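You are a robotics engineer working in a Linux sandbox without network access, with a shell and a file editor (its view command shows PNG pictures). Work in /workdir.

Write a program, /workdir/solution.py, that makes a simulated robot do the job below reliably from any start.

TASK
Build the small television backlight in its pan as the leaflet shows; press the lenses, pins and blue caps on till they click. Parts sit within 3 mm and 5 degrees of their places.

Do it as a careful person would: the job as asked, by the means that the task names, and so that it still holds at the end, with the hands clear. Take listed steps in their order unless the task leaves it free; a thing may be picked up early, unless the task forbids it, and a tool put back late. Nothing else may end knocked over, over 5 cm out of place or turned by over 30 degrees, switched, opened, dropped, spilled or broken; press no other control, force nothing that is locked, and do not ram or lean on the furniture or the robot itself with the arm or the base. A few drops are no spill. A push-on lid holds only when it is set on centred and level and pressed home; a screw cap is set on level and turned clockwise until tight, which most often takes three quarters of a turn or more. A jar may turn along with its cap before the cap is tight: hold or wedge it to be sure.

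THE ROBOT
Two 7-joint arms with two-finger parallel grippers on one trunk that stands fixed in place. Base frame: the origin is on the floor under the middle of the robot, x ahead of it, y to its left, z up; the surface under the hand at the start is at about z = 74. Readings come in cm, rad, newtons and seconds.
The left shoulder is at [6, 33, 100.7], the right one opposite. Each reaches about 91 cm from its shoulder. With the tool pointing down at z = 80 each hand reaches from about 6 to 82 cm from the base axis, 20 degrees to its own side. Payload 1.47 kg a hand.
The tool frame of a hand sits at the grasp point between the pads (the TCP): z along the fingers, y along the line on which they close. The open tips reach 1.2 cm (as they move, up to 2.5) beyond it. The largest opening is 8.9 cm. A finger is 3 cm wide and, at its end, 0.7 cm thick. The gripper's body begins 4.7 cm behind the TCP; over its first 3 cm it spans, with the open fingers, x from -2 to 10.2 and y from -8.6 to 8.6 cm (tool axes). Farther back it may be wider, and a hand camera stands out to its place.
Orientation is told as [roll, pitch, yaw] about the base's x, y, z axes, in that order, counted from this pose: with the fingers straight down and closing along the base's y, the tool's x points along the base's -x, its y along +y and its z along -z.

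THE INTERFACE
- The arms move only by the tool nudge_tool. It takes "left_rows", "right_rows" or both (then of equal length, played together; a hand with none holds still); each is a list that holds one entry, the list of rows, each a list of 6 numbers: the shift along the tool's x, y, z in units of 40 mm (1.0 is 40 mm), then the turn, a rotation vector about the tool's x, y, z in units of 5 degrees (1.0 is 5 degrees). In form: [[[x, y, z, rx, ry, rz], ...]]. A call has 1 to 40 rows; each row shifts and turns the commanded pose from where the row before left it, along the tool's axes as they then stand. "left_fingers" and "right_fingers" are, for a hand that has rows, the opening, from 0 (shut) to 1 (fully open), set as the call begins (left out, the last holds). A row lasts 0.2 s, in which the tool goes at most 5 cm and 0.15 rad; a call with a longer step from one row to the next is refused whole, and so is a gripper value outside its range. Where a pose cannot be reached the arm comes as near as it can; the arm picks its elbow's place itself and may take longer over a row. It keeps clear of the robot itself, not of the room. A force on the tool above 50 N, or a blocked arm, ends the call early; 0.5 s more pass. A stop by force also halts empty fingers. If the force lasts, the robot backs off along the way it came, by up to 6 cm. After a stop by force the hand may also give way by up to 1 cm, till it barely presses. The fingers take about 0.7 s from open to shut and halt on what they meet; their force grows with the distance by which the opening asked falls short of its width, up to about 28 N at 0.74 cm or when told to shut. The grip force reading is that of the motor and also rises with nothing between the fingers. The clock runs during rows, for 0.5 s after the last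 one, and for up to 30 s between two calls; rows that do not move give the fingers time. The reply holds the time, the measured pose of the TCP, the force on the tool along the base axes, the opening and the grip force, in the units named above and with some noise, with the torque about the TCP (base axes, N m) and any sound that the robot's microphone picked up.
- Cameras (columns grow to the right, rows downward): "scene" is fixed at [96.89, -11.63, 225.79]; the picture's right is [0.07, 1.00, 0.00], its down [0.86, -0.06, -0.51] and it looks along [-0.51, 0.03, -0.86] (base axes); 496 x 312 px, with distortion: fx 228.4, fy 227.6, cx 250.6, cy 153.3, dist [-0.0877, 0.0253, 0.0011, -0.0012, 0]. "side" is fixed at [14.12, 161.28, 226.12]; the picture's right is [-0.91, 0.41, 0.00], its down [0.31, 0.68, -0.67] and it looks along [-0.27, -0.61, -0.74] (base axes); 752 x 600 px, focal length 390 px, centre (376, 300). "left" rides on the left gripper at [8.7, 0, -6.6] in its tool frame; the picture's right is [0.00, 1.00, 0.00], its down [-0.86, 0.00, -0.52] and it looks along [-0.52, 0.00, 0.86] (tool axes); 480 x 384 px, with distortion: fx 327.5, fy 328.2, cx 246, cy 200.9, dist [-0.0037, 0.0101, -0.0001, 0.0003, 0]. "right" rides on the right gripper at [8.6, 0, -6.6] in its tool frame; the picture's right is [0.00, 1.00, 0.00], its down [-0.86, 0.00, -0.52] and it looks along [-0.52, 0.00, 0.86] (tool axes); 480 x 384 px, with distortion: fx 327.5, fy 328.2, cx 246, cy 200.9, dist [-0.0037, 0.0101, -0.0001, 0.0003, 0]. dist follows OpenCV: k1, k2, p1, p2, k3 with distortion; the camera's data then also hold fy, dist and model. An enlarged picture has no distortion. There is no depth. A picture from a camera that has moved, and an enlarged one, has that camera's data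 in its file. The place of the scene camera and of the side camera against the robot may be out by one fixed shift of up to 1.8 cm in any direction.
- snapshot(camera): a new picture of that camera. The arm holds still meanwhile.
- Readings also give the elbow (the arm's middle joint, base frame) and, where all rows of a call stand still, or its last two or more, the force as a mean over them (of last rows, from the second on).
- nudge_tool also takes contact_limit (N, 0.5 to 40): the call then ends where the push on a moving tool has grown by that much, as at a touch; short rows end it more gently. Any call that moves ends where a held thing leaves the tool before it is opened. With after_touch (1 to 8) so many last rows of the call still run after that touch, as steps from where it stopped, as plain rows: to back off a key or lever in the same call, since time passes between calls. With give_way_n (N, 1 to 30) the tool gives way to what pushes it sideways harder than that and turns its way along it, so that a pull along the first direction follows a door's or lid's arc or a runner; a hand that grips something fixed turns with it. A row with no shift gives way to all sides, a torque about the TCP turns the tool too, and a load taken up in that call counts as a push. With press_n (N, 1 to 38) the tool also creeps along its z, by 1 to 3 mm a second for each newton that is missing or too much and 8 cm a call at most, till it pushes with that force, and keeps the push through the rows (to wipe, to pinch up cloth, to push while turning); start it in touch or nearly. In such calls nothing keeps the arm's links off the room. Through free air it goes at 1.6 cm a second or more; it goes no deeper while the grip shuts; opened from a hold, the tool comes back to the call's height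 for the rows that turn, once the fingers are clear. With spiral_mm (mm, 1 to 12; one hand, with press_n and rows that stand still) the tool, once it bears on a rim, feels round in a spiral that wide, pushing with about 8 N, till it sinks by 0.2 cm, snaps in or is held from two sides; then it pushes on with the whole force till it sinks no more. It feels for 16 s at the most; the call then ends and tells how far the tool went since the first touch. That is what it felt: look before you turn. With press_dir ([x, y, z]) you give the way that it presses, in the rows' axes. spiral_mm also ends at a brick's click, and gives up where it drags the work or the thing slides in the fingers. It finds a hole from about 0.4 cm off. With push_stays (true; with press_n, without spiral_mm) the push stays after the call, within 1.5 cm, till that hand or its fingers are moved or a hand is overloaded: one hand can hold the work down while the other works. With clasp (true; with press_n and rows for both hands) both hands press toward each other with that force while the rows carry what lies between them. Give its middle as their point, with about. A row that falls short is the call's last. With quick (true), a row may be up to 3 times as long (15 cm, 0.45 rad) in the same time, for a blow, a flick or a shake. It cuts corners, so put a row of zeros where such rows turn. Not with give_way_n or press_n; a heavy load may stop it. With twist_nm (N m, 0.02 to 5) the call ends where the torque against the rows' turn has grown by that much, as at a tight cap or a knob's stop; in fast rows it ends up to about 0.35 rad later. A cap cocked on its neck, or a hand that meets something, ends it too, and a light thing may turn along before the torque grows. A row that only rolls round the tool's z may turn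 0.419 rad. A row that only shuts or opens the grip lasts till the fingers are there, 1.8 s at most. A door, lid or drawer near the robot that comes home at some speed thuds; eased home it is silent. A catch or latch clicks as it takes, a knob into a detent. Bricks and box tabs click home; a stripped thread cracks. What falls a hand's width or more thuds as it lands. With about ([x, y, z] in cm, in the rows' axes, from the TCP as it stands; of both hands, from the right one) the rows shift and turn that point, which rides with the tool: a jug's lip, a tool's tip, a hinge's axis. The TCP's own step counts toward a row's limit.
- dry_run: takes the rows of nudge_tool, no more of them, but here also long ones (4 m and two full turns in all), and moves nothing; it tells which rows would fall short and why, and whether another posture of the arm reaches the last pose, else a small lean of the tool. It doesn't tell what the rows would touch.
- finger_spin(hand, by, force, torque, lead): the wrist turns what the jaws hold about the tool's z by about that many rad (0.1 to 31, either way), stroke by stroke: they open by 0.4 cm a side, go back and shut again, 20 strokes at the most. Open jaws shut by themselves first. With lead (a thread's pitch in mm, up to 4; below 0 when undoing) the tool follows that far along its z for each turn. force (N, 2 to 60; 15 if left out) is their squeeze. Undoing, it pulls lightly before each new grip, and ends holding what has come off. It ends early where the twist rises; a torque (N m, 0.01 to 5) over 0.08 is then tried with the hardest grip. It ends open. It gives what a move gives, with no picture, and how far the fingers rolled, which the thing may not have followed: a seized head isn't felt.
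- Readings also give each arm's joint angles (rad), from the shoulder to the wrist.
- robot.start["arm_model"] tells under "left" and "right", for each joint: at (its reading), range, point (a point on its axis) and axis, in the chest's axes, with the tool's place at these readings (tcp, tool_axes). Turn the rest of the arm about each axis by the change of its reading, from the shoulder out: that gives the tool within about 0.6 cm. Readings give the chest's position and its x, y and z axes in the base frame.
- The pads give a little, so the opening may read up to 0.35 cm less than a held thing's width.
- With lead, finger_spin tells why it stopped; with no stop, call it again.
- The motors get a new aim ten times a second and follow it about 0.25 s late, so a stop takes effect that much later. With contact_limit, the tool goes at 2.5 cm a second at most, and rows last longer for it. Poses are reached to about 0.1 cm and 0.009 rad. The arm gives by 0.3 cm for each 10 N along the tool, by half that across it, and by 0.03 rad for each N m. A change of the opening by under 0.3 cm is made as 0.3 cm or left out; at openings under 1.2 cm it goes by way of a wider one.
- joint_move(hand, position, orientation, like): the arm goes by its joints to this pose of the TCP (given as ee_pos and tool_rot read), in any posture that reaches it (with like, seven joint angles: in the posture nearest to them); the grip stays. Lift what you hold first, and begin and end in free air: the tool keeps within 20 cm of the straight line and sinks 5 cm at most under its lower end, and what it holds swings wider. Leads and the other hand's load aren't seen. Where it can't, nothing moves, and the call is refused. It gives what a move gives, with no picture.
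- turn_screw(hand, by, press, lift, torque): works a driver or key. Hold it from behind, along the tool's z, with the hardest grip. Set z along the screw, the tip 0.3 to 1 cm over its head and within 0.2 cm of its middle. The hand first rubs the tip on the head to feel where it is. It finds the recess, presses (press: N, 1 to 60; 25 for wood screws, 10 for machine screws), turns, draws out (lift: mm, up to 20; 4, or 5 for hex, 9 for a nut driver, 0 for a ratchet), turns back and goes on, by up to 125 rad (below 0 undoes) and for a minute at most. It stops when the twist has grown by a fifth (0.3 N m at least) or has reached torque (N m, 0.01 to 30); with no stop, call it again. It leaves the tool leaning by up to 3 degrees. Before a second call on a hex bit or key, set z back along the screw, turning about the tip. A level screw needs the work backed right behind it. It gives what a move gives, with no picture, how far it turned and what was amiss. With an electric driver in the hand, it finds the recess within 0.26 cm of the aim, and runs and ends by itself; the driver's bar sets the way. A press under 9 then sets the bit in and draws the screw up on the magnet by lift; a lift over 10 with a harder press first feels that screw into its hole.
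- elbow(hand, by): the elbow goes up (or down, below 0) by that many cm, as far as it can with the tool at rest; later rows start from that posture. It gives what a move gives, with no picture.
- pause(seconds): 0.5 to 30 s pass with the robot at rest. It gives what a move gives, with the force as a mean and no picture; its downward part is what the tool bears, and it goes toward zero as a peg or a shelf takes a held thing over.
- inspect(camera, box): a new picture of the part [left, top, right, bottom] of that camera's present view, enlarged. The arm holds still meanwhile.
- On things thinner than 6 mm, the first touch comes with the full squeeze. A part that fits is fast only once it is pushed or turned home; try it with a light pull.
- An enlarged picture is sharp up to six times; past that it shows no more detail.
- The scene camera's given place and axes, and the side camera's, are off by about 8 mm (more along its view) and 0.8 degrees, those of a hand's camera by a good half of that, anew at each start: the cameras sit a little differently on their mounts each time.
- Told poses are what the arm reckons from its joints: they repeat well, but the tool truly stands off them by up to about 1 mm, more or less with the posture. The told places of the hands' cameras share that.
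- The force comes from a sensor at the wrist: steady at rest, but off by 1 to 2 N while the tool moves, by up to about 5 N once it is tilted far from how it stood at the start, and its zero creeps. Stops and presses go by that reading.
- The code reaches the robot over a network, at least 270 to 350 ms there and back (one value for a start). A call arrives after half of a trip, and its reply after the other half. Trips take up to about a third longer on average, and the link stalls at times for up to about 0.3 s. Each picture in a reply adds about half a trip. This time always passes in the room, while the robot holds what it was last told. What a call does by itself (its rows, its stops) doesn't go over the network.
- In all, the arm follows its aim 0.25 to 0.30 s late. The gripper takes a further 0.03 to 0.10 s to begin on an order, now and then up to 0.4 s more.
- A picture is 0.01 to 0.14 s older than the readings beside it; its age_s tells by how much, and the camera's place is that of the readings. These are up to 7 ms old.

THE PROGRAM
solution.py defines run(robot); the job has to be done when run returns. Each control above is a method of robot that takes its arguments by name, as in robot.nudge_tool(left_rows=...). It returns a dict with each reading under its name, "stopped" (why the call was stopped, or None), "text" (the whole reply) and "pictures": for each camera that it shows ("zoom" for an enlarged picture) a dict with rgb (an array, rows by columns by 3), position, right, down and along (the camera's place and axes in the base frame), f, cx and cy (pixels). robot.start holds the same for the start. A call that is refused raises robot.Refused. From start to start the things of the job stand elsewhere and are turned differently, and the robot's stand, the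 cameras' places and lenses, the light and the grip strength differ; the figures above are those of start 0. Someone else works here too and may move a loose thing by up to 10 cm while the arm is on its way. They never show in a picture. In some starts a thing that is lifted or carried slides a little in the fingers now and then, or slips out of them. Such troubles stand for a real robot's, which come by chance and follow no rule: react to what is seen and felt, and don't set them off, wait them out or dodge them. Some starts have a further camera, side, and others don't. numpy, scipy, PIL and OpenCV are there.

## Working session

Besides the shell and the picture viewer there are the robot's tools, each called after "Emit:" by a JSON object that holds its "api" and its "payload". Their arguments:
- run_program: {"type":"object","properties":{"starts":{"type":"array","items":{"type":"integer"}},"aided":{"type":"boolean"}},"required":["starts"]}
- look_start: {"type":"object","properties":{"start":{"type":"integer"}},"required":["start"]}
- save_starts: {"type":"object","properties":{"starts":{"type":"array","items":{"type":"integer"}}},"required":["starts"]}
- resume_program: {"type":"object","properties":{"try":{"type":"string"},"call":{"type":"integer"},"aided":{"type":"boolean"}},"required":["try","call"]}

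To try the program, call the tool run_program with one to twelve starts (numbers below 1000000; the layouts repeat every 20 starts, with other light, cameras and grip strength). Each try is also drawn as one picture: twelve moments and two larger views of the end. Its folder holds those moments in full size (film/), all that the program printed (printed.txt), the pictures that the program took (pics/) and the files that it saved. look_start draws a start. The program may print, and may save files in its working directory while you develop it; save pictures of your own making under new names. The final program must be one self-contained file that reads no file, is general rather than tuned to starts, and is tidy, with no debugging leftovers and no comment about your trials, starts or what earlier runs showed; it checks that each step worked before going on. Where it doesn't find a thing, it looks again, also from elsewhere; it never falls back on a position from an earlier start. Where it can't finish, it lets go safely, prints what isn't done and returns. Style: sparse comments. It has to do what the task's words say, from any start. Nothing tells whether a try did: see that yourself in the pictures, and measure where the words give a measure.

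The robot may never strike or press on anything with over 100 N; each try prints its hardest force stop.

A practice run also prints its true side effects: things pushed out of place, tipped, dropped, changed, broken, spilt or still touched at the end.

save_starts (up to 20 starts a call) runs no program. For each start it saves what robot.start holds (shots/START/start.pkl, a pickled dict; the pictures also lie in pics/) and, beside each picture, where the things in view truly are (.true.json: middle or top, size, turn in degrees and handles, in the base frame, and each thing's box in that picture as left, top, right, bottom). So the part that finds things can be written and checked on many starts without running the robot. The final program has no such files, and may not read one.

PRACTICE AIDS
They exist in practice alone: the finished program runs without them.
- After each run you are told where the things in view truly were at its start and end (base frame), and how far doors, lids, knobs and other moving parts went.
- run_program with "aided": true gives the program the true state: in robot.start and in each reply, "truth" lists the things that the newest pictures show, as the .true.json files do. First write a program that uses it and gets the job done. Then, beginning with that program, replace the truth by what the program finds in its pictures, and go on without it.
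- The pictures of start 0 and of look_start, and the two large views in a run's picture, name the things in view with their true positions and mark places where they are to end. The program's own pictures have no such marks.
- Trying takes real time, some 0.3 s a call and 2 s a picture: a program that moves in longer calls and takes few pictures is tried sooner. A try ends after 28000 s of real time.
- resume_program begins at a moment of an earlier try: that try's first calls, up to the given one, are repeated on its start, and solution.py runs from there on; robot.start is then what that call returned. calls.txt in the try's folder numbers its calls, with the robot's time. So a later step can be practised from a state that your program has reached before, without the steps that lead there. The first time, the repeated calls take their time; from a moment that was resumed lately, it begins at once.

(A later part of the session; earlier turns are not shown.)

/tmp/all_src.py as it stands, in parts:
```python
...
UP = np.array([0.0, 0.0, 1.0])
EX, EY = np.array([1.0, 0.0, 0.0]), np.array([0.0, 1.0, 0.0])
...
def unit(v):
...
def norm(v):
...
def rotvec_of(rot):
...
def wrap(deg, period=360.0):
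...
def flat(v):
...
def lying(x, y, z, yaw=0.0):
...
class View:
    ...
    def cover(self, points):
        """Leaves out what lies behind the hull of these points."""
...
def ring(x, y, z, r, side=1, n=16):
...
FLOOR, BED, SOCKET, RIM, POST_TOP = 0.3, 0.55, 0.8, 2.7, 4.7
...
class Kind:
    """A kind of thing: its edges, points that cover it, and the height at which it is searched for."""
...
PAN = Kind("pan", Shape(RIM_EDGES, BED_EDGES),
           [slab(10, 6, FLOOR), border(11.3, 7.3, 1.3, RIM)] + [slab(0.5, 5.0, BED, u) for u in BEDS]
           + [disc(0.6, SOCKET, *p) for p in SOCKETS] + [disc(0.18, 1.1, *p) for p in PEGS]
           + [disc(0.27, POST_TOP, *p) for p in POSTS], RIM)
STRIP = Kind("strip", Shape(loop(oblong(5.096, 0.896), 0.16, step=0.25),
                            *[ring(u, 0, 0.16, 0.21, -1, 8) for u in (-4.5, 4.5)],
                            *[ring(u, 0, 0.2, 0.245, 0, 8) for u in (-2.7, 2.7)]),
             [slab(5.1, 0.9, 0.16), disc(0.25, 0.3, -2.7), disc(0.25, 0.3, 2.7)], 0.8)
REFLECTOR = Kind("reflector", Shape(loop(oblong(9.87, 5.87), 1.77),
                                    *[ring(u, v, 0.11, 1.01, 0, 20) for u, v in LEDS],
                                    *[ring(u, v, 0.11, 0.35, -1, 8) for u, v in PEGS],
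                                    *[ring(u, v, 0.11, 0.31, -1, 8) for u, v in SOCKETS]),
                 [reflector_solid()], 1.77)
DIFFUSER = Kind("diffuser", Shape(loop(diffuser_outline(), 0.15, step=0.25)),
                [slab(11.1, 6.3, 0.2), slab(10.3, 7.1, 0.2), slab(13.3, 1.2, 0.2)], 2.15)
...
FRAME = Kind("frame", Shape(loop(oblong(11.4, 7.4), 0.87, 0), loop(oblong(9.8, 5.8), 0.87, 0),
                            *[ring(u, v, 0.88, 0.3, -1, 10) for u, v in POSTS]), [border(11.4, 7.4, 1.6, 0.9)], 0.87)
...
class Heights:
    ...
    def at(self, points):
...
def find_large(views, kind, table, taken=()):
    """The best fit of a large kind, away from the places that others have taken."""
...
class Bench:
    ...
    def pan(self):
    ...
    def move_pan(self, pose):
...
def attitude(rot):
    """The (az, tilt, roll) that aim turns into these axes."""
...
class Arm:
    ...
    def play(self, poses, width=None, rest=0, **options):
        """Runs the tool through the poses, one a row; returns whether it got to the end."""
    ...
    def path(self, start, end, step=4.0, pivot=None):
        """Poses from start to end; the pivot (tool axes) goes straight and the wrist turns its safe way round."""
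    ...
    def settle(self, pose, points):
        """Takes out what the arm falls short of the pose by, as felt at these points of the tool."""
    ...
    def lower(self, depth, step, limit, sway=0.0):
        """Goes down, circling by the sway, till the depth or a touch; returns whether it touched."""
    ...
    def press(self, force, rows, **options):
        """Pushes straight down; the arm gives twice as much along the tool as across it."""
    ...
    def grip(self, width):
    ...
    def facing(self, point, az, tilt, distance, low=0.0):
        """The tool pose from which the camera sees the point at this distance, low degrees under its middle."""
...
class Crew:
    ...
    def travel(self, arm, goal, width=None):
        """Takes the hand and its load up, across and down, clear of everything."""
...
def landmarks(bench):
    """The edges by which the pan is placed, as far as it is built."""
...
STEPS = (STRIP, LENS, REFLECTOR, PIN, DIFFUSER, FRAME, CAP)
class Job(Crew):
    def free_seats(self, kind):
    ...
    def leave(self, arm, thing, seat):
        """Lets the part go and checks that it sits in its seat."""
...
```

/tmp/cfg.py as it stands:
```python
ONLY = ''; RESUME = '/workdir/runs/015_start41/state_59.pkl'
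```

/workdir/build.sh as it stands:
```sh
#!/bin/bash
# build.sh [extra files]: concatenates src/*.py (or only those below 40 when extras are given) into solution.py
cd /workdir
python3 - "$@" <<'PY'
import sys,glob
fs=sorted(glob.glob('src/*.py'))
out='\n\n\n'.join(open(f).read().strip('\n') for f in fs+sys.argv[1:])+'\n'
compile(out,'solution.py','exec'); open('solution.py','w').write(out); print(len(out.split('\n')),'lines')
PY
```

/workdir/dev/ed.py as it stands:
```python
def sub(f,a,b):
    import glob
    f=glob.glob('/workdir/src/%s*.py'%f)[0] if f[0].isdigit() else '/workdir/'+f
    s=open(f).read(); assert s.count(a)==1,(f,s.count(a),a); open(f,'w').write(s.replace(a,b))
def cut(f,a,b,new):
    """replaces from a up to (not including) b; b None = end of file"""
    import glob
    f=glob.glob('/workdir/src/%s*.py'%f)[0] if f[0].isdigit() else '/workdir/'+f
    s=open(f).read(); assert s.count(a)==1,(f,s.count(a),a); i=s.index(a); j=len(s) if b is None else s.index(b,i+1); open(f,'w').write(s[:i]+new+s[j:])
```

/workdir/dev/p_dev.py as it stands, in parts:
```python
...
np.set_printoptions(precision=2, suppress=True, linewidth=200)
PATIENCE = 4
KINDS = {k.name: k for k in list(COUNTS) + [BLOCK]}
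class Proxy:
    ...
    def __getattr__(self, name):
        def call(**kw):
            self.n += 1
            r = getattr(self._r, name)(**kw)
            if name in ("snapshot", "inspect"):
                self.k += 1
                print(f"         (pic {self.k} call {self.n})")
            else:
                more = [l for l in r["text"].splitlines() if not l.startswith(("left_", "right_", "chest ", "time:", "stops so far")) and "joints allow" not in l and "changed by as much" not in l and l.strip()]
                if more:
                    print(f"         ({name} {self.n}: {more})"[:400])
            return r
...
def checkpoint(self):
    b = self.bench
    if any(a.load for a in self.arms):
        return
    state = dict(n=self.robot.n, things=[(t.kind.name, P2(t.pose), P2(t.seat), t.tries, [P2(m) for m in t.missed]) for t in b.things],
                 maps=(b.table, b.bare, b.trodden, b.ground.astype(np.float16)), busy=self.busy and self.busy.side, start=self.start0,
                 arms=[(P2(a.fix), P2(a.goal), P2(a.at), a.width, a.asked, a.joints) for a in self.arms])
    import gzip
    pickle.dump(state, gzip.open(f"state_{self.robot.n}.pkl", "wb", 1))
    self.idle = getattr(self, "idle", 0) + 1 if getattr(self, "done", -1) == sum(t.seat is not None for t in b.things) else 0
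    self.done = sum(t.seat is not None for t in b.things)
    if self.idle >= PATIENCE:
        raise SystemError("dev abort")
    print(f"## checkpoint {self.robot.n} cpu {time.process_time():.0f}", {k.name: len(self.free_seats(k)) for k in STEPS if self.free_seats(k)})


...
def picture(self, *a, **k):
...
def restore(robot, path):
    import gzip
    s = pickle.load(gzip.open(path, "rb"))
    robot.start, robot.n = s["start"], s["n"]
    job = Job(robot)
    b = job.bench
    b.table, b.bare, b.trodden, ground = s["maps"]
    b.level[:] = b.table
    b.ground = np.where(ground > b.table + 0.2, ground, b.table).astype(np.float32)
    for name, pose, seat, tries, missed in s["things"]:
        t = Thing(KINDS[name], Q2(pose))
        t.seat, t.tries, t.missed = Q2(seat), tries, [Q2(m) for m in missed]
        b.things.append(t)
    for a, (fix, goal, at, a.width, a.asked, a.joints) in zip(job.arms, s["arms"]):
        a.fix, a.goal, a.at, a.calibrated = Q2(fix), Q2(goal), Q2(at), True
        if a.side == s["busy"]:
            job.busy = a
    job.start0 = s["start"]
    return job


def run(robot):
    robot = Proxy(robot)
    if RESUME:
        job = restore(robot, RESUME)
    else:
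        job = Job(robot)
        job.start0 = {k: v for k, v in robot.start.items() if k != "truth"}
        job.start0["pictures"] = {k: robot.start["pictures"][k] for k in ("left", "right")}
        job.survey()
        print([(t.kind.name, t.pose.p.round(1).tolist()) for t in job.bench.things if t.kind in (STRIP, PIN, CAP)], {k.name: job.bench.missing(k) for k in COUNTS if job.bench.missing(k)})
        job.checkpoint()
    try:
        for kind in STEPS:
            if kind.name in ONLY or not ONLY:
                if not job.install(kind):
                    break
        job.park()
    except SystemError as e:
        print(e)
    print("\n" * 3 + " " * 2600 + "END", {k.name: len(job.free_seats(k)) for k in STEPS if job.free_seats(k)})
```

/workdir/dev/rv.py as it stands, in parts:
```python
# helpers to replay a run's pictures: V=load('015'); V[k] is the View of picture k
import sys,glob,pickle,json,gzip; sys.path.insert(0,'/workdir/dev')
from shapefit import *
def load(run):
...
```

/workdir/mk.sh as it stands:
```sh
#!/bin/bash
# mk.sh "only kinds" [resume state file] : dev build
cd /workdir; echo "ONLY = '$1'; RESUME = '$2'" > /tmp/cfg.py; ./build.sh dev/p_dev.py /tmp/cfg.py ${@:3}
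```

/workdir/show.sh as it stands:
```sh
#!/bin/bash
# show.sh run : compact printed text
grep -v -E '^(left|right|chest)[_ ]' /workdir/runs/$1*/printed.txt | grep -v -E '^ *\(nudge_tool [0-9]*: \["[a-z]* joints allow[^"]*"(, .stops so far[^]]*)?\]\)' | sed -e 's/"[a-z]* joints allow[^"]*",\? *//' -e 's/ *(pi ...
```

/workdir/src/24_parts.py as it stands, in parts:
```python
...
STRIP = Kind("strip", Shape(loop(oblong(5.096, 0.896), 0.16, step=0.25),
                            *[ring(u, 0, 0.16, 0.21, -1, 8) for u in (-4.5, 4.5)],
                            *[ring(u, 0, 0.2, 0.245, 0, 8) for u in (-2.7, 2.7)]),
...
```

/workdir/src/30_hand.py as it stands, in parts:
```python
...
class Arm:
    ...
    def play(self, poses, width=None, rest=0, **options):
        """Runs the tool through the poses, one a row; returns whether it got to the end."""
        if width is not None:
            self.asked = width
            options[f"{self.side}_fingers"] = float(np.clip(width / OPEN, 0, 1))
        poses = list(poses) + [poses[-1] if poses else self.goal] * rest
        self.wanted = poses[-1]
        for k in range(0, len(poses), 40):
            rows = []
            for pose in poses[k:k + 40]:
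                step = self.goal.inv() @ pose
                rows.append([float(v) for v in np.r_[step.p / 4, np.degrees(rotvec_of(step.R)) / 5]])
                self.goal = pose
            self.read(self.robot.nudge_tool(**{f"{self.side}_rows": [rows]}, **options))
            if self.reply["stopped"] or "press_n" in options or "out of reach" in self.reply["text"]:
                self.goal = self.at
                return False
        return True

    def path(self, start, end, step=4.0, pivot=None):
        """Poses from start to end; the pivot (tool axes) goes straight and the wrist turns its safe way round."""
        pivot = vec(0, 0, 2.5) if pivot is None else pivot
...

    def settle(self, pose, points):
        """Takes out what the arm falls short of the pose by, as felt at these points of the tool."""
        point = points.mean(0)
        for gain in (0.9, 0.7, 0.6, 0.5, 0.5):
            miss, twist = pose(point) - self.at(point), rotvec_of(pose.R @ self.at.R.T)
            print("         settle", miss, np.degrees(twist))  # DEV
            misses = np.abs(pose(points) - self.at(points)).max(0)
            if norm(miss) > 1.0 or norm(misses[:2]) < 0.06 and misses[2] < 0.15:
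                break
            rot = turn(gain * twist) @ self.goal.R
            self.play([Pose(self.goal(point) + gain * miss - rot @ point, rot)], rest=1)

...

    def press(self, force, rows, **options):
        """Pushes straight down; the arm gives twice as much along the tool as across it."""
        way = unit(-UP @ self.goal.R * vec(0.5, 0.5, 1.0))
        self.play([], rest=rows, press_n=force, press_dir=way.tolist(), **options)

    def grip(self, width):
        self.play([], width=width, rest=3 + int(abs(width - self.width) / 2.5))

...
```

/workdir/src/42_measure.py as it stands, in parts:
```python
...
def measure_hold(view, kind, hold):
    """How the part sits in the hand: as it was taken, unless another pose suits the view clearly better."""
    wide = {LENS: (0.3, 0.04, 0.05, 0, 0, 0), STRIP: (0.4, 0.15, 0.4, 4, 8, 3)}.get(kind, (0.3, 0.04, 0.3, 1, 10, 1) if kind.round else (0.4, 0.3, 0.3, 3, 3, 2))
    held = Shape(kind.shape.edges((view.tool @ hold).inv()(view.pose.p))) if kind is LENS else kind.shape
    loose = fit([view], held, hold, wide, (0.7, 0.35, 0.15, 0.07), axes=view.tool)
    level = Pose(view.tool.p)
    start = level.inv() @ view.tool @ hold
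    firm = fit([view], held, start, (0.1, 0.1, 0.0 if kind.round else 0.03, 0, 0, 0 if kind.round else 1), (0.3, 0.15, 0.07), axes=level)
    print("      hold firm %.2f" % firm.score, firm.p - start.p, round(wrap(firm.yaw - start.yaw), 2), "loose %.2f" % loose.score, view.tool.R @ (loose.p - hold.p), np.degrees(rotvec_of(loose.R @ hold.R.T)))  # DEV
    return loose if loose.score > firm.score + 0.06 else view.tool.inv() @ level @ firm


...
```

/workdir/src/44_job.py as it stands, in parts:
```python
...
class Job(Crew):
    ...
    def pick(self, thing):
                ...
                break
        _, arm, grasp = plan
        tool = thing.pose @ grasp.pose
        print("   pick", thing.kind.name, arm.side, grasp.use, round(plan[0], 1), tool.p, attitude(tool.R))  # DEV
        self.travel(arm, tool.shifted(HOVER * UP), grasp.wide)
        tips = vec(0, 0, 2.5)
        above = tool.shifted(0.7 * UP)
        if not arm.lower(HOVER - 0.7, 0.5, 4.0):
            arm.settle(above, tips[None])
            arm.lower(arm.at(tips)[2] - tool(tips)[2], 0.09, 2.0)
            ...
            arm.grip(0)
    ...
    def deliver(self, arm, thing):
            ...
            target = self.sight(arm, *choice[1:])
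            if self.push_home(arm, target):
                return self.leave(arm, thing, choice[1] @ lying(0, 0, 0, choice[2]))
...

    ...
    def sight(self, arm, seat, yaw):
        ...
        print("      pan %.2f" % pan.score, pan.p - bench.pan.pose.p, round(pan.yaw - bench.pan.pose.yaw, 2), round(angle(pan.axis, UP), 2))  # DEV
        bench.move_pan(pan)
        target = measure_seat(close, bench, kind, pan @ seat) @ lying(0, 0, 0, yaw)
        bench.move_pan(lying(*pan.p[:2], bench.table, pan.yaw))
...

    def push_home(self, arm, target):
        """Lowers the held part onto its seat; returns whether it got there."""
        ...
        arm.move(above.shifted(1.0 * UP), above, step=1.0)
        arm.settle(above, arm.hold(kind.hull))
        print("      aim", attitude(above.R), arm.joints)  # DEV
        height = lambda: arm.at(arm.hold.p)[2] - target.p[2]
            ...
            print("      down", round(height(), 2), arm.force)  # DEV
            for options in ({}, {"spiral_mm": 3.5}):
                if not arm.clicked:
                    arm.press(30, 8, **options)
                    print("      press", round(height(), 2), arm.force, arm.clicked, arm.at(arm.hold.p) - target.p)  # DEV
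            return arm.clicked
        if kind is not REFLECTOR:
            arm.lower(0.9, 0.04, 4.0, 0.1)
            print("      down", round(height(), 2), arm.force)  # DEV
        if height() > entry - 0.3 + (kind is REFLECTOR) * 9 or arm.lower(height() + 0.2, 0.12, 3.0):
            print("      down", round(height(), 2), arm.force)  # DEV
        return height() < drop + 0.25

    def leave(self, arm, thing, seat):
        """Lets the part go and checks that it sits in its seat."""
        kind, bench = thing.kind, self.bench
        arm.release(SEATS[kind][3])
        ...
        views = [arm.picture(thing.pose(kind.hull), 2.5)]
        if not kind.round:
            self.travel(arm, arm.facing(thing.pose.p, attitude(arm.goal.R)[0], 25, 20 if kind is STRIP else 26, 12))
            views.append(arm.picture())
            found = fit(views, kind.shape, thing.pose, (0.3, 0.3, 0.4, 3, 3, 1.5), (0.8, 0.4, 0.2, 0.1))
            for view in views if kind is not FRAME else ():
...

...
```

View /workdir/out/m.png

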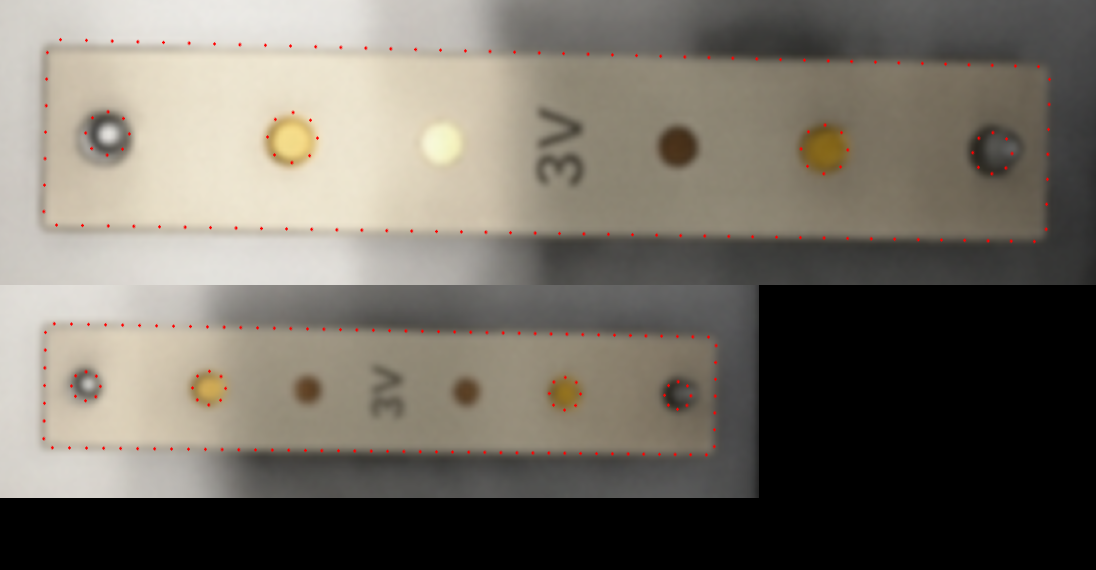

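```bash
cd /workdir && cat > /tmp/e.py <<'E'
import sys; sys.path.insert(0,'/workdir/dev')
from ed import *
cut('30','    def press(','    def grip(','''    def press(self, force, rows, **options):
        """Pushes down; aiming a little toward the shoulder makes up for the slant at which the arm gives."""
        way = unit(-UP - 0.36 * unit(flat(self.at.p - self.shoulder)))
        self.play([], rest=rows, press_n=force, press_dir=(way @ self.goal.R).tolist(), **options)

''')
sub('30','''                return False
        return True
''','''                return False
        if norm(self.at.p - self.goal.p) > 0.3 and norm(self.force) < 3.5:
            self.goal = self.at
        return True
''')
sub('30','def settle(self, pose, points):','def settle(self, pose, points, tolerance):')
sub('30','for gain in (0.9, 0.7, 0.6, 0.5, 0.5):','for gain in (0.9, 0.7, 0.5, 0.5):')
sub('30','''            print("         settle", miss, np.degrees(twist))  # DEV
''','')
sub('30','norm(misses[:2]) < 0.06 and','norm(misses[:2]) < tolerance and')
sub('30','rot @ point, rot)], rest=1)','rot @ point, rot)])')
sub('44','arm.settle(above, tips[None])','arm.settle(above, tips[None], 0.12)')
sub('44','arm.settle(above, arm.hold(kind.hull))','arm.settle(above, arm.hold(kind.hull), 0.06 if kind.round else 0.09)')
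sub('44','''print("      aim", attitude(above.R), arm.joints)''','''print("      aim", attitude(above.R).round(), arm.at(arm.hold.p) - above(arm.hold.p), np.degrees(rotvec_of(arm.at.R @ above.R.T)))''')
cut('44','''            for options in ({}''','''    def leave(''','''            for options in ({}, {"spiral_mm": 3.5}):
                if not arm.clicked:
                    arm.press(30, 5, **options)
                    print("      press", round(height(), 2), arm.force, arm.clicked, arm.at(arm.hold.p) - target.p)  # DEV
                    arm.press(1.5, 4)
                    print("      relax", round(height(), 2), arm.force)  # DEV
            return arm.clicked
        if kind is not REFLECTOR:
            arm.lower(0.85, 0.04, 5.0, 0.1)
            print("      sway", round(height(), 2), arm.force)  # DEV
        arm.lower(height() + 0.2, 0.12, 4.0)
        print("      down", round(height(), 2), arm.force)  # DEV
        return height() < drop + 0.2

''')
sub('24','''*[ring(u, 0, 0.16, 0.21, -1, 8) for u in (-4.5, 4.5)],''','''*[ring(u, 0, 0.16, 0.23, -1, 8) for u in (-4.5, 4.5)],
                            *[ring(u, 0, 0.17, 0.21, 0, 8) for u in (-1.2, 1.2)],''')
sub('42','firm.score + 0.06','firm.score + 0.09')
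sub('44','''        if not kind.round:
            self.travel(arm, arm.facing(thing.pose.p, attitude(arm.goal.R)[0], 25, 20 if kind is STRIP else 26, 12))
            views.append(arm.picture())
''','''        if kind in (REFLECTOR, DIFFUSER, FRAME):
            self.travel(arm, arm.facing(thing.pose.p, 0, 28, 26, -3))
            views.append(arm.picture())
        if not kind.round:
''')
sub('44','''        bench.move_pan(pan)
''','''        if pan.score < 0.66:
            self.find_pan(arm)
            return None
        bench.move_pan(pan)
''')
sub('44','''            if self.push_home(arm, target):''','''            if target is None:
                continue
            if self.push_home(arm, target):''')
sub('44','''    def push_home(''','''    def find_pan(self, arm):
        bench = self.bench
        built = Kind(PAN.name, landmarks(bench), [PAN.hull], RIM)
        views = []
        for distance, aside in ((28, 0), (34, 7)):
            self.travel(arm, arm.facing(bench.pan.pose.p + aside * EY, 0, 28, distance, -8))
            views.append(arm.picture())
            if arm.load:
                views[-1].cover((arm.at @ arm.hold)(arm.load.kind.hull))
        for pose in find_large(views, built, bench.table):
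            print("      pan found %.2f" % pose.score, pose.p - bench.pan.pose.p, pose.yaw)  # DEV
            bench.move_pan(lying(*pose.p[:2], bench.table, bench.pan.pose.yaw + wrap(pose.yaw - bench.pan.pose.yaw, 180)))

    def push_home(''')
sub('dev/p_dev.py','''            self.n += 1
''','''            self.n += 1
            self.t0 = getattr(self, "t0", time.time()) if "t0" in self.__dict__ else time.time()
            if time.time() - self.t0 > 60 * MINUTES:
                raise SystemError("dev time cap")
''')
sub('dev/p_dev.py','PATIENCE = 4','PATIENCE, MINUTES = 4, 28')
sub('dev/p_dev.py','''cpu {time.process_time():.0f}", {k.name: len(self.free_seats(k)) for k in STEPS if self.free_seats(k)})''','''t {max(a.reply.get('time', 0) for a in self.arms):.0f} done {self.done}")''')
sub('dev/p_dev.py','''self.t0 = getattr(self, "t0", time.time()) if "t0" in self.__dict__ else time.time()''','''self.t0 = self.__dict__.get("t0", time.time())''')
sub('dev/p_dev.py','''    except SystemError as e:
        print(e)''','''    except SystemError as e:
        print(e)
    except Exception:
        print(traceback.format_exc())''')
E
python3 /tmp/e.py && ./mk.sh ""
```

```text
1845 lines
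```

```bash
cd /workdir && sed -i 's/> 60 \* MINUTES:/> 60 * MINUTES or self.n > self.__dict__.get("n0", 0) + 800:/; s/    robot.start, robot.n = s\["start"\], s\["n"\]/    robot.start, robot.n, robot.n0 = s["start"], s["n"], s["n"]/' dev/p_dev.py && ./mk.sh ""
```

```text
1845 lines
```

Emit:
{"api": "run_program", "payload": {"starts": [41,45,46,52,55,57]}}

```text
start 41: the program ran to its end; ended at 1085 s after 581 calls; force stops 0; side effects: none; picture: runs/019_start41/film.png
truly, at the start (base frame, cm): small backlight pan middle [69.3, -16.1, 76.3], turned 90.0 degrees; short light strip middle [72.3, 14.9, 75.2], turned -35.0 degrees; short light strip middle [61.0, 9.1, 75.5], turned 152.0 degrees; short light strip middle [49.5, -19.4, 75.8], turned -33.0 degrees; small white reflector middle [69.0, 13.1, 74.9], turned 179.0 degrees; small diffuser middle [73.1, -48.8, 76.1], turned -84.0 degrees; black panel frame middle [54.7, -47.7, 74.4], turned -94.0 degrees; round lens middle [48.6, 19.5, 75.8], turned -90.0 degrees; round lens middle [48.6, 15.5, 75.8], turned -90.0 degrees; round lens middle [48.6, 11.5, 75.8], turned -90.0 degrees; round lens middle [53.6, 19.5, 75.8], turned -90.0 degrees; round lens middle [53.6, 15.5, 75.8], turned -90.0 degrees; round lens middle [53.6, 11.5, 75.8], turned -90.0 degrees; support pin middle [59.9, -1.0, 74.5], turned -132.0 degrees; support pin middle [59.3, 21.5, 74.5], turned 159.0 degrees; blue push cap middle [44.1, -6.6, 74.6], turned 28.0 degrees
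truly, at the end (base frame, cm): small backlight pan middle [69.3, -16.1, 76.3], turned 89.0 degrees; short light strip middle [69.2, -22.4, 74.9], turned -91.0 degrees; short light strip middle [69.3, -16.1, 74.9], turned -91.0 degrees; small white reflector middle [69.4, -16.0, 75.7], turned 89.0 degrees; small diffuser middle [69.3, -16.1, 76.9], turned 89.0 degrees; black panel frame middle [56.3, -40.4, 75.4], turned -15.0 degrees; blue push cap middle [59.7, -17.1, 74.6], turned 7.0 degrees; white tray middle [59.6, 52.5, 75.2], turned -90.0 degrees; silver tuner middle [51.6, -68.1, 74.8], turned -90.0 degrees; black loudspeaker middle [60.6, -67.5, 74.9], turned -92.0 degrees; strip rest middle [50.1, -20.4, 74.8], turned -81.0 degrees; plate rest middle [73.1, -48.8, 75.0], turned -84.0 degrees; orange lens pack middle [69.6, -67.5, 75.0], turned -95.0 degrees; white spares box inner wall middle [62.1, -78.7, 74.1], turned to 0.0 degrees (shut 90.0, open 0.0); white spares box right front ear middle [51.0, -84.1, 74.1], turned to -0.0 degrees (shut 90.0, open 0.0); peg board middle [51.1, 9.5, 74.8], turned -90.0 degrees
truly, parts that move: white spares box inner wall turns from 90 (shut) to 0 (open) degrees: 0 at the start, 0 to 0 on the way, 0 at the end; white spares box wall top turns from 90 (shut) to 0 (open) degrees: -0 at the start, -0 to -0 on the way, -0 at the end; white spares box left front ear turns from 90 (shut) to 0 (open) degrees: -0 at the start, -0 to -0 on the way, -0 at the end; white spares box right front ear turns from 90 (shut) to 0 (open) degrees: -0 at the start, -0 to -0 on the way, -0 at the end; white spares box front wall turns from 90 (shut) to 0 (open) degrees: -0 at the start, -0 to -0 on the way, -0 at the end; white spares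 box right side turns from 90 (shut) to 0 (open) degrees: 0 at the start, 0 to 0 on the way, 0 at the end; white spares box left side turns from 90 (shut) to 0 (open) degrees: 0 at the start, 0 to 0 on the way, 0 at the end
                                                                                                                                                                                                                                                                                                                                                                                                                                                                                                                                                                                                                                                                                                                                                                                                                                                                                                                                                                                                                                                                                                                                                                                                                                                                                                                                                                                                                                                                                                                                                                                                                                                                                                                                                                                                                                                                                                                                                                                                                                                                                                                                                                                                                                                                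                                                                                                                                                                                                                                                                                                         END {'frame': 1, 'cap': 4}

start 45: the program ran to its end; ended at 163 s after 84 calls; force stops 0; side effects: none; picture: runs/019_start45/film.png
truly, at the start (base frame, cm): small backlight pan middle [71.8, -12.1, 76.3], turned -98.0 degrees; short light strip middle [57.1, -34.1, 74.2], turned -9.0 degrees; short light strip middle [47.5, -32.5, 74.2], turned 179.0 degrees; short light strip middle [70.4, 13.5, 75.4], turned -79.0 degrees; small white reflector middle [73.5, 17.4, 74.9], turned -85.0 degrees; small diffuser middle [74.5, -42.9, 76.1], turned -86.0 degrees; black panel frame middle [55.8, -38.3, 74.4], turned -92.0 degrees; round lens middle [53.6, 24.5, 75.8], turned -90.0 degrees; round lens middle [53.6, 20.5, 75.8], turned -90.0 degrees; round lens middle [53.6, 16.5, 75.8], turned -90.0 degrees; round lens middle [58.6, 24.5, 75.8], turned -90.0 degrees; round lens middle [58.6, 20.5, 75.8], turned -90.0 degrees; round lens middle [58.6, 16.5, 75.8], turned -90.0 degrees; support pin middle [50.0, 2.7, 74.5], turned 83.0 degrees; support pin middle [48.0, 25.0, 74.5], turned -129.0 degrees; blue push cap middle [63.8, 18.0, 74.6], turned 173.0 degrees
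truly, at the end (base frame, cm): small backlight pan middle [71.8, -12.1, 76.3], turned -98.0 degrees; short light strip middle [71.0, -18.4, 74.9], turned 82.0 degrees; short light strip middle [47.5, -32.5, 74.2], turned 179.0 degrees; short light strip middle [72.7, -5.7, 74.9], turned -98.0 degrees; small white reflector middle [73.5, 17.4, 74.9], turned -85.0 degrees; small diffuser middle [74.5, -42.9, 76.1], turned -86.0 degrees; black panel frame middle [55.8, -38.3, 74.4], turned -92.0 degrees; round lens middle [58.6, 16.5, 75.8], turned -90.0 degrees; blue push cap middle [63.8, 18.0, 74.6], turned 173.0 degrees; blue push cap middle [77.0, 4.6, 74.6], turned 26.0 degrees; strip rest middle [54.3, -11.0, 74.8], turned -90.0 degrees; silver tuner middle [56.6, -63.1, 74.8], turned -90.0 degrees; white tray middle [64.6, 57.5, 75.2], turned -90.0 degrees; black loudspeaker middle [65.6, -62.5, 74.9], turned -92.0 degrees; orange lens pack middle [74.6, -62.5, 75.0], turned -95.0 degrees; peg board middle [56.1, 14.5, 74.8], turned -90.0 degrees
truly, parts that move: white spares box inner wall turns from 90 (shut) to 0 (open) degrees: 0 at the start, 0 to 0 on the way, 0 at the end; white spares box front wall turns from 90 (shut) to 0 (open) degrees: -0 at the start, -0 to -0 on the way, -0 at the end; white spares box left front ear turns from 90 (shut) to 0 (open) degrees: -0 at the start, -0 to -0 on the way, -0 at the end; white spares box wall top turns from 90 (shut) to 0 (open) degrees: -0 at the start, -0 to -0 on the way, -0 at the end; white spares box right front ear turns from 90 (shut) to 0 (open) degrees: -0 at the start, -0 to -0 on the way, -0 at the end
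                                                                                                                                                                                                                                                                                                                                                                                                                                                                                                                                                                                                                                                                                                                                                                                                                                                                                                                                                                                                                                                                                                                                                                                                                                                                                                                                                                                                                                                                                                                                                                                                                                                                                                                                                                                                                                                                                                                                                                                                                                                                                                                                                                                                                                                                                                                                                                                                                                                                                                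         END {'strip': 1, 'lens': 6, 'reflector': 1, 'pin': 2, 'diffuser': 1, 'frame': 1, 'cap': 4}

start 46: the program ran to its end; ended at 472 s after 255 calls; force stops 0; side effects: none; picture: runs/019_start46/film.png
truly, at the start (base frame, cm): small backlight pan middle [69.5, -27.1, 76.3], turned 92.0 degrees; short light strip middle [50.6, -16.8, 74.6], turned -107.0 degrees; short light strip middle [76.4, -5.6, 75.9], turned -45.0 degrees; short light strip middle [47.5, -37.9, 74.2], turned -171.0 degrees; small white reflector middle [73.2, 3.2, 74.9], turned -95.0 degrees; small diffuser middle [74.6, -54.5, 76.1], turned -90.0 degrees; black panel frame middle [57.0, -59.2, 74.4], turned -75.0 degrees; round lens middle [53.6, 9.5, 75.8], turned -90.0 degrees; round lens middle [53.6, 5.5, 75.8], turned -90.0 degrees; round lens middle [53.6, 1.5, 75.8], turned -90.0 degrees; round lens middle [58.6, 9.5, 75.8], turned -90.0 degrees; round lens middle [58.6, 5.5, 75.8], turned -90.0 degrees; round lens middle [58.6, 1.5, 75.8], turned -90.0 degrees; support pin middle [67.1, -13.0, 74.5], turned -114.0 degrees; support pin middle [64.7, -12.0, 74.5], turned 168.0 degrees; blue push cap middle [47.8, -7.8, 74.6], turned -58.0 degrees
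truly, at the end (base frame, cm): small backlight pan middle [70.2, -25.8, 76.3], turned 93.0 degrees; short light strip middle [55.1, -38.6, 74.2], turned -62.0 degrees; short light strip middle [75.2, -4.1, 75.9], turned -56.0 degrees; short light strip middle [70.5, -32.2, 74.9], turned -87.0 degrees; small white reflector middle [72.7, 4.5, 74.9], turned -97.0 degrees; small diffuser middle [74.6, -54.5, 76.1], turned -90.0 degrees; black panel frame middle [57.0, -59.2, 74.4], turned -75.0 degrees; round lens middle [53.6, 9.5, 75.8], turned -90.0 degrees; round lens middle [53.6, 5.5, 75.8], turned -90.0 degrees; round lens middle [58.6, 9.5, 75.8], turned -90.0 degrees; round lens middle [66.2, 8.6, 74.4], turned 158.0 degrees; round lens middle [59.8, -41.5, 74.4], turned 175.0 degrees; support pin middle [67.1, -13.0, 74.5], turned -114.0 degrees; support pin middle [64.7, -12.0, 74.5], turned 168.0 degrees; blue push cap middle [80.4, -14.4, 74.6], turned 97.0 degrees; blue push cap middle [48.1, 13.5, 74.6], turned -57.0 degrees
                                                                                                                                                                                                                                                                                                                                                                                                                                                                                                                                                                                                                                                                                                                                                                                                                                                                                                                                                                                                                                                                                                                                                                                                                                                                                                                                                                                              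                                                                                                                                                                                                                                                                                                                                                                                                                                                                                                                                                                                                                                                                                                                                                                                                                                                                                                                                                                                                                                                                                                                       END {'lens': 6, 'reflector': 1, 'pin': 2, 'diffuser': 1, 'frame': 1, 'cap': 4}

start 52: the program ran to its end; ended at 185 s after 102 calls; force stops 0; side effects: none; picture: runs/019_start52/film.png
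truly, at the start (base frame, cm): small backlight pan middle [70.1, -11.0, 76.3], turned -90.0 degrees; short light strip middle [56.4, -26.4, 74.2], turned 118.0 degrees; short light strip middle [57.2, -0.2, 75.4], turned -166.0 degrees; short light strip middle [52.6, -8.1, 75.5], turned -42.0 degrees; small white reflector middle [86.1, 22.2, 74.9], turned 177.0 degrees; small diffuser middle [76.2, -38.3, 76.1], turned -86.0 degrees; black panel frame middle [55.6, -44.6, 74.4], turned 81.0 degrees; round lens middle [53.6, 24.5, 75.8], turned -90.0 degrees; round lens middle [53.6, 20.5, 75.8], turned -90.0 degrees; round lens middle [53.6, 16.5, 75.8], turned -90.0 degrees; round lens middle [58.6, 24.5, 75.8], turned -90.0 degrees; round lens middle [58.6, 20.5, 75.8], turned -90.0 degrees; round lens middle [58.6, 16.5, 75.8], turned -90.0 degrees; support pin middle [72.6, 9.0, 74.5], turned -83.0 degrees; support pin middle [46.9, 16.2, 74.5], turned -162.0 degrees; blue push cap middle [47.6, 13.2, 74.6], turned -52.0 degrees
truly, at the end (base frame, cm): small backlight pan middle [70.1, -11.0, 76.3], turned -90.0 degrees; short light strip middle [55.5, -24.0, 74.2], turned 107.0 degrees; short light strip middle [70.0, -4.6, 74.9], turned -90.0 degrees; short light strip middle [70.0, -11.1, 74.9], turned -90.0 degrees; small white reflector middle [86.1, 22.2, 74.9], turned 177.0 degrees; small diffuser middle [76.2, -38.3, 76.1], turned -86.0 degrees; black panel frame middle [55.6, -44.6, 74.4], turned 81.0 degrees; round lens middle [58.6, 16.5, 75.8], turned -90.0 degrees; support pin middle [72.6, 9.0, 74.5], turned -83.0 degrees; blue push cap middle [66.9, 23.9, 74.6], turned -140.0 degrees; blue push cap middle [81.0, -9.8, 74.6], turned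 175.0 degrees; blue push cap middle [73.2, 2.6, 74.6], turned 178.0 degrees; strip rest middle [54.3, -11.0, 74.8], turned -90.0 degrees; white tray middle [64.6, 57.5, 75.2], turned -90.0 degrees; silver tuner middle [56.6, -63.1, 74.8], turned -90.0 degrees; black loudspeaker middle [65.6, -62.5, 74.9], turned -92.0 degrees
truly, parts that move: white spares box inner wall turns from 90 (shut) to 0 (open) degrees: 0 at the start, 0 to 0 on the way, 0 at the end; white spares box right front ear turns from 90 (shut) to 0 (open) degrees: -0 at the start, -0 to -0 on the way, -0 at the end
                                                                                                                                                                                                                                                                                                                                                                                                                                                                                                                                                                                                                                                                                                                                                                                                                                                                                                                                                                                                                                                                                                                                                                                                                                                                                                                                                                                                                                                                                                                                                                                                                                                                                                                                                                                                                                                                         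                                                                                                                                                                                                                                                                                                                                                                                                                                                                                                                                                                                                                                END {'strip': 1, 'lens': 6, 'reflector': 1, 'pin': 2, 'diffuser': 1, 'frame': 1, 'cap': 4}

start 55: the program ran to its end; ended at 209 s after 114 calls; force stops 0; side effects: none; picture: runs/019_start55/film.png
truly, at the start (base frame, cm): small backlight pan middle [65.1, -6.0, 76.3], turned -90.0 degrees; short light strip middle [57.7, 27.2, 74.6], turned -174.0 degrees; short light strip middle [45.1, -11.5, 75.4], turned -164.0 degrees; short light strip middle [55.6, -27.5, 74.2], turned -76.0 degrees; small white reflector middle [75.1, 23.5, 74.9], turned -92.0 degrees; small diffuser middle [75.7, -35.5, 76.1], turned -80.0 degrees; black panel frame middle [55.1, -32.1, 74.4], turned 90.0 degrees; round lens middle [49.2, 30.9, 75.8], turned -89.0 degrees; round lens middle [49.2, 26.9, 75.8], turned -89.0 degrees; round lens middle [49.3, 22.9, 75.8], turned -89.0 degrees; round lens middle [54.2, 31.0, 75.8], turned -89.0 degrees; round lens middle [54.2, 27.0, 75.8], turned -89.0 degrees; round lens middle [54.3, 23.0, 75.8], turned -89.0 degrees; support pin middle [69.4, 10.3, 74.5], turned 72.0 degrees; support pin middle [45.9,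 6.4, 74.5], turned 10.0 degrees; blue push cap middle [73.2, 11.0, 74.6], turned 165.0 degrees
truly, at the end (base frame, cm): small backlight pan middle [65.1, -6.0, 76.3], turned -90.0 degrees; short light strip middle [65.1, 0.4, 74.9], turned -90.0 degrees; short light strip middle [65.1, -6.0, 74.9], turned 90.0 degrees; short light strip middle [55.8, -27.4, 74.2], turned -77.0 degrees; small white reflector middle [75.1, 23.5, 74.9], turned -92.0 degrees; small diffuser middle [75.7, -35.5, 76.1], turned -80.0 degrees; black panel frame middle [55.2, -32.1, 74.4], turned 90.0 degrees; support pin middle [69.4, 10.3, 74.5], turned 72.0 degrees; blue push cap middle [73.2, 11.0, 74.6], turned 165.0 degrees; blue push cap middle [78.0, 4.1, 74.6], turned 147.0 degrees; blue push cap middle [57.2, -19.6, 74.6], turned 11.0 degrees; strip rest middle [47.3, -5.5, 74.8], turned -89.0 degrees; silver tuner middle [51.6, -58.1, 74.8], turned -90.0 degrees; white tray middle [59.6, 62.5, 75.2], turned -90.0 degrees; black loudspeaker middle [60.6, -57.5, 74.9], turned -92.0 degrees; peg board middle [51.5, 20.9, 74.8], turned -88.0 degrees
truly, parts that move: white spares box inner wall turns from 90 (shut) to 0 (open) degrees: 0 at the start, 0 to 0 on the way, 0 at the end; white spares box left front ear turns from 90 (shut) to 0 (open) degrees: -0 at the start, -0 to -0 on the way, -0 at the end; white spares box wall top turns from 90 (shut) to 0 (open) degrees: -0 at the start, -0 to -0 on the way, -0 at the end; white spares box right front ear turns from 90 (shut) to 0 (open) degrees: -0 at the start, -0 to -0 on the way, -0 at the end
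                                                                                                                                                                                                                                                                                                                                                                                                                                                                                                                                                                                                                                                                                                                                                                                                                                                                                                                                                                                                                                                                                                                                                                                                                                                                                                                                                                                                                                                                                                                                                                                                                                                                                                                                                                                                                                                                                                                                                                                                                                                                                                                                                                                                                                                                                                                                                                                                                                                                                                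         END {'strip': 1, 'lens': 6, 'reflector': 1, 'pin': 2, 'diffuser': 1, 'frame': 1, 'cap': 4}

start 57: the program ran to its end; ended at 261 s after 133 calls; force stops 0; side effects: none; picture: runs/019_start57/film.png
truly, at the start (base frame, cm): small backlight pan middle [68.6, -16.5, 76.3], turned -100.0 degrees; short light strip middle [46.9, -24.5, 75.6], turned 140.0 degrees; short light strip middle [73.9, 5.6, 74.2], turned -102.0 degrees; short light strip middle [48.5, -46.7, 74.2], turned 17.0 degrees; small white reflector middle [70.8, 15.5, 74.9], turned -4.0 degrees; small diffuser middle [69.4, -48.4, 76.1], turned -92.0 degrees; black panel frame middle [51.7, -49.8, 74.4], turned -92.0 degrees; round lens middle [48.6, 19.5, 75.8], turned -90.0 degrees; round lens middle [48.6, 15.5, 75.8], turned -90.0 degrees; round lens middle [48.6, 11.5, 75.8], turned -90.0 degrees; round lens middle [53.6, 19.5, 75.8], turned -90.0 degrees; round lens middle [53.6, 15.5, 75.8], turned -90.0 degrees; round lens middle [53.6, 11.5, 75.8], turned -90.0 degrees; support pin middle [65.6, 9.1, 74.5], turned 107.0 degrees; support pin middle [43.2, 10.7, 74.5], turned 105.0 degrees; blue push cap middle [55.2, 24.5, 74.6], turned -71.0 degrees
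truly, at the end (base frame, cm): small backlight pan middle [68.5, -16.5, 76.3], turned -100.0 degrees; short light strip middle [69.6, -10.2, 74.9], turned -100.0 degrees; short light strip middle [74.2, 6.5, 74.2], turned -108.0 degrees; short light strip middle [76.5, -13.9, 77.0], turned -98.0 degrees; small white reflector middle [70.8, 15.5, 74.9], turned -4.0 degrees; small diffuser middle [69.4, -48.4, 76.1], turned -92.0 degrees; black panel frame middle [51.7, -49.9, 74.4], turned -92.0 degrees; support pin middle [65.6, 9.1, 74.5], turned 107.0 degrees; blue push cap middle [60.6, 1.3, 74.6], turned 83.0 degrees; blue push cap middle [69.1, -1.2, 74.6], turned 40.0 degrees; strip rest middle [51.9, -22.4, 74.8], turned -96.0 degrees; white tray middle [59.6, 52.5, 75.2], turned -90.0 degrees; leaflet middle [91.7, -25.2, 87.3], turned -82.0 degrees; peg board middle [51.1, 9.5, 74.8], turned -90.0 degrees; plate rest middle [69.4, -48.4, 75.0], turned -92.0 degrees
truly, parts that move: white spares box inner wall turns from 90 (shut) to 0 (open) degrees: 0 at the start, 0 to 0 on the way, 0 at the end; white spares box front wall turns from 90 (shut) to 0 (open) degrees: -0 at the start, -0 to -0 on the way, -0 at the end; white spares box right front ear turns from 90 (shut) to 0 (open) degrees: -0 at the start, -0 to -0 on the way, -0 at the end; white spares box wall top turns from 90 (shut) to 0 (open) degrees: -0 at the start, -0 to -0 on the way, -0 at the end; white spares box left front ear turns from 90 (shut) to 0 (open) degrees: -0 at the start, -0 to -0 on the way, -0 at the end
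                                                                                                                                                                                                                                                                                                                                                                                                                                                                                                                                                                                                                                                                                                                                                                                                                                                                                                                                                                                                                                                                                                                                                                                                                                                                                                                                                                                                                                                                                                                                                                                                                                                                                                                                                                                                                                                                                                                                                                                                                                                                                                                                                                                                                                                                                                                                                                                                                                                                                                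         END {'strip': 2, 'lens': 6, 'reflector': 1, 'pin': 2, 'diffuser': 1, 'frame': 1, 'cap': 4}
```

```bash
cd /workdir; ./show.sh 019_start41 | grep -v -E 'relax|short|aim' | awk '/done 4$/{s=1} /done 8$/{s=0} !s' | cut -c1-170 | sed -n '20,175p'
```

```text
#38 hold firm .68 [-. . .] -.04 loose .69 [-. .01 -.08] [ .27 -1.09 .13]
 pan .89 [ .04 .02 -. ] -.07 .17
 sway .36 [-1.1 .8 2.1]
 down .03 [.7 1.2 .9]
#39 seated .63 pan .96 [ . -.05 .02] [[-.08, .0, -.57], [-.07, -.01, -.37], [-.07, -.01, -.02], [-.06, -.02, .17]]
## checkpoint 106 t 207 done 2
#40 #41 strip .78 2 [72.33 14.97 74.82] 10.24
 pick strip right fit 1.6 [71.2 12.94 77.24] [51.29 33.34 6.82]
#42 hold firm .64 [-.02 -.05 -. ] .7 loose .64 [-.03 -.05 .04] [2.28 .63 .29]
#43 hold firm .71 [-.03 -.03 .01] -.56 loose .80 [-.02 -.04 -.13] [-1.13 -2.55 .14]
 pan .93 [-.01 -.04 .06] .0 .07
 sway .4 [-2.8 -.1 1.6]
 down .41 [-.6 .1 .8]
#44 hold firm .69 [ .01 -.01 -.02] -.21 loose .73 [ .01 .01 -.12] [ .3 -1.43 .16]
#45 hold firm .79 [-.01 .01 -. ] .18 loose .81 [-. .01 -.09] [-.27 -1.41 -.32]
 pan .93 [ . -.01 .04] -.01 .05
 sway .29 [ .2 -.2 .4]
 down .01 [ .3 -.2 .4]
#46 seated .63 pan .95 [ . -. .03] [[.01, -.0, -.39], [.01, .0, -.33], [.05, -.01, .01], [.05, -.0, .07]]
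## checkpoint 139 t 263 done 3
#47 pick lens right fit 2.4 [48.77 15.64 78.48] [48. 25. .]
#48 hold firm .95 [-.09 -.02 . ] .0 loose .95 [-.1 -.03 -.02] [. . .]
#49 #50 hold firm .84 [ . -. .] .0 loose .84 [-.01 -. -.03] [. . .]
 pan .82 [ . -. -.03] -.03 .1
 seat .74 [.01 .06 . ]
 down .28 [.4 . 1. ]
 (nudge_tool 157: ['heard: snap'])
 press -.11 [ 2.1 .3 22.3] True [ .01 . -.11]
#71 ## checkpoint 251 t 446 done 8
#72 pick lens right fit 2.4 [48.76 19.62 78.42] [48. 25. .]
#73 hold firm .95 [-.04 -.06 . ] .0 loose .95 [-.03 -.05 .03] [. . .]
#74 #75 hold firm .94 [-.01 -. . ] .0 loose .96 [.02 .01 .08] [. . .]
 pan .92 [-.01 -.02 .06] -.02 .17
 seat .71 [-.03 .02 . ]
 down .15 [.5 .2 .8]
 (nudge_tool 267: ['heard: snap'])
 press -.26 [ 1.7 .5 24.2] True [ .04 -.03 -.26]
#76 ## checkpoint 271 t 481 done 9
#77 large .91 [69.17 13.04 74.01] .22
 pick reflector left fit 3.7 [63.03 6.54 77.42] [-1.15 .13 25.82]
#78 hold firm .31 [-.17 -.11 .1 ] -.38 loose .90 [-.2 -.02 .16] [ 1.62 -.16 -.05]
#79 hold firm .52 [-.01 .08 .01] .56 loose .88 [ .1 .13 -.29] [-.45 -2.22 .03]
 pan .89 [ .03 -.11 .04] -.06 .02
 down 1.16 [.1 . .8]
#80 #81 seated .74 pan .76 [ .08 -.09 .13] [[.01, -.01, -.07], [.0, -.01, .08], [.01, .0, -.07], [.0, .0, .09]]
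## checkpoint 292 t 523 done 10
#82 #83 round .75 106 .75 [59.3 21.47 74.57] [59.3 21.47 74.57]
 pick pin left turn 10.8 [58.61 20.34 76.7 ] [-121.34 -. . ]
#84 hold firm .63 [.18 .19 . ] .0 loose .68 [.08 .07 .14] [ .21 -.43 -.72]
 set down [ 57.56 -31.55 77.23] [-45. 66. -.] 39.77
 down [-.05 .06 -.23] [-.1 -.3 -.4] [-1.8 -1.49 2.31 .8 2.77 .07 -1.84]
## checkpoint 309 t 557 done 10
#85 #86 round .56 38 .56 [ 58.47 -32.43 74.91] [ 58.47 -32.44 74.91]
 pick pin right fit 2.7 [ 59.45 -33.57 77.01] [-48.99 -7. -. ]
#87 hold firm .70 [-.03 .06 . ] .0 loose .72 [-.09 .1 -.05] [-1.04 -.23 -.65]
#88 #89 hold firm .72 [-.01 . . ] .0 loose .76 [-.06 -.06 -.25] [-.69 -.62 -.44]
 pan .85 [-.01 .15 .05] .02 .1
 seat .78 [.02 .02 . ]
 down .26 [.9 .1 1. ]
 (nudge_tool 329: ['heard: snap'])
 press -.13 [ 1.4 -.8 24.1] True [-.03 -.03 -.13]
#90 ## checkpoint 333 t 602 done 11
#94 #95 #96 #97 #98 #99 #100 #101 #102 round .73 107 .73 [59.99 -.97 74.52] [59.98 -.97 74.52]
 pick pin left turn 12.5 [58.67 -1.16 76.65] [-172.01 -. . ]
#103 hold firm .64 [.29 .06 . ] .0 loose .71 [ .01 -. .22] [-.26 .82 .96]
 set down [ 57.54 -31.59 77.23] [-45. 66. -.] 40.00
pin: the arm can't get there
#104 #105 round .01 102 .01 [59.58 -.7 74.51] [59.48 -.73 74.53]
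pin: it isn't where it was seen
#106 #107 #108 #109 #110 round .71 0 .38 [54.38 -4.09 75.11] [54.27 -3.94 74.88]
#111 round .66 1 .37 [54.38 -4.02 75.02] [54.32 -3.99 74.94]
 pick pin right fit 2.0 [54.39 -3.89 77.6 ] [84. 25. .]
#112 hold firm .53 [.04 .02 . ] .0 loose .63 [ .03 -.06 -.27] [.91 3.77 .39]
#113 #114 hold firm .72 [-. . .] .0 loose .73 [.06 .02 .21] [ .68 -3.88 .29]
 pan .76 [.02 .03 .08] -.11 .04
 seat .87 [ .04 -.05 . ]
 down .11 [ .4 -.3 -.1]
 press -.08 [ .3 -2.1 27.2] False [ .02 .05 -.08]
 (nudge_tool 413: ['the right tool went since the first touch: [-.41, -.12, -.38]', 'heard: snap', 'stopped in row 5 (right hand): it sank and bears again, or is held fro
 press -.42 [.3 . .2] True [-.32 -.09 -.42]
#115 #116 large .75 [ 73.25 -48.81 75.56] 1.79
 pick diffuser right fit 1.6 [ 71.65 -35.83 77.91] [96.96 1.75 -.38]
#117 hold firm .53 [ .06 -.04 .03] .21 loose .81 [-.25 .15 .58] [ .16 -2.46 .97]
#118 hold firm .26 [-.1 . -.04] 1.03 loose .80 [-.15 .04 -1.22] [ .4 5.61 -.49]
 pan .65 [-.05 -.18 .01] -.06 .01
#119 #120 pan found .80 [ .01 -.03 .06] 89.33
#121 hold firm .42 [-. .01 -.1 ] .06 loose .81 [-.03 -.02 -.74] [-.1 3.37 -.13]
 pan .64 [-.05 -.12 .01] .02 .02
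#122 #123 pan found .81 [.01 .02 .05] 89.34
#124 hold firm .82 [-.01 .01 -.01] .07 loose .84 [-.03 -.03 -.11] [-.14 .6 -.22]
 pan .69 [-.1 -.1 -.03] .03 .02
 sway 1.5 [ .7 1. -.8]
 down .15 [-.4 .2 . ]
#125 #126 seated .79 pan .89 [ .1 -. .01] [[-.02, .01, .44], [-.01, .01, .47], [-.02, -.01, -.03], [-.01, -.01, -.0]]
#127 #128 #129 #130 #131 #132 #133 #134 #135 #136 #137 large .78 [ 54.74 -47.7 73.98] .58
 pick frame right fit .5 [ 61.31 -48.16 76.76] [-94.22 .52 .28]
#138 hold firm .80 [-.04 -. -.06] -.08 loose .80 [-.05 . -.08] [-.9 .52 .09]
#139 hold firm .88 [-. -. -.05] -.04 loose .89 [ .01 . -.06] [-.74 .62 .04]
 pan .58 [-.09 .2 .13] -.24 .12
#140 #141 pan found .73 [.08 .04 .23] 89.06
#142 hold firm .85 [-. -. -.02] -.05 loose .86 [ .01 . -.05] [-.55 .65 .05]
 pan .57 [-.08 -.12 -.02] .78 .04
#143 #144 pan found .71 [-.04 . .23] 89.05
#145 hold firm .87 [ . -. -.02] -.01 loose .88 [ .01 . -.04] [-.42 .63 .01]
 pan .58 [-.06 .02 .04] .21 .06
#146 #147 pan found .72 [-. -. .23] 89.08
 set down [ 56.07 -33.32 82.01] [-15. 28. .] 27.83
 down [ .1 -.18 -.24] [-.2 -.6 -.7] [-1.36 .85 1.4 2.36 -1.7 .81 1.43]
#148 large .21 [ 56.11 -40.42 79.03] 27.36
frame: it isn't where it was seen
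#149 #150 #151 #152 #153 #154 #155 #156 #157 #158 #159 #160 #161 #162 #163 #164 #165 #166 #167 #168 #169 #170 #171 #172 #173 #174 #175 #176 #177 #178 


 END {'frame': 1, 'cap': 4}
```

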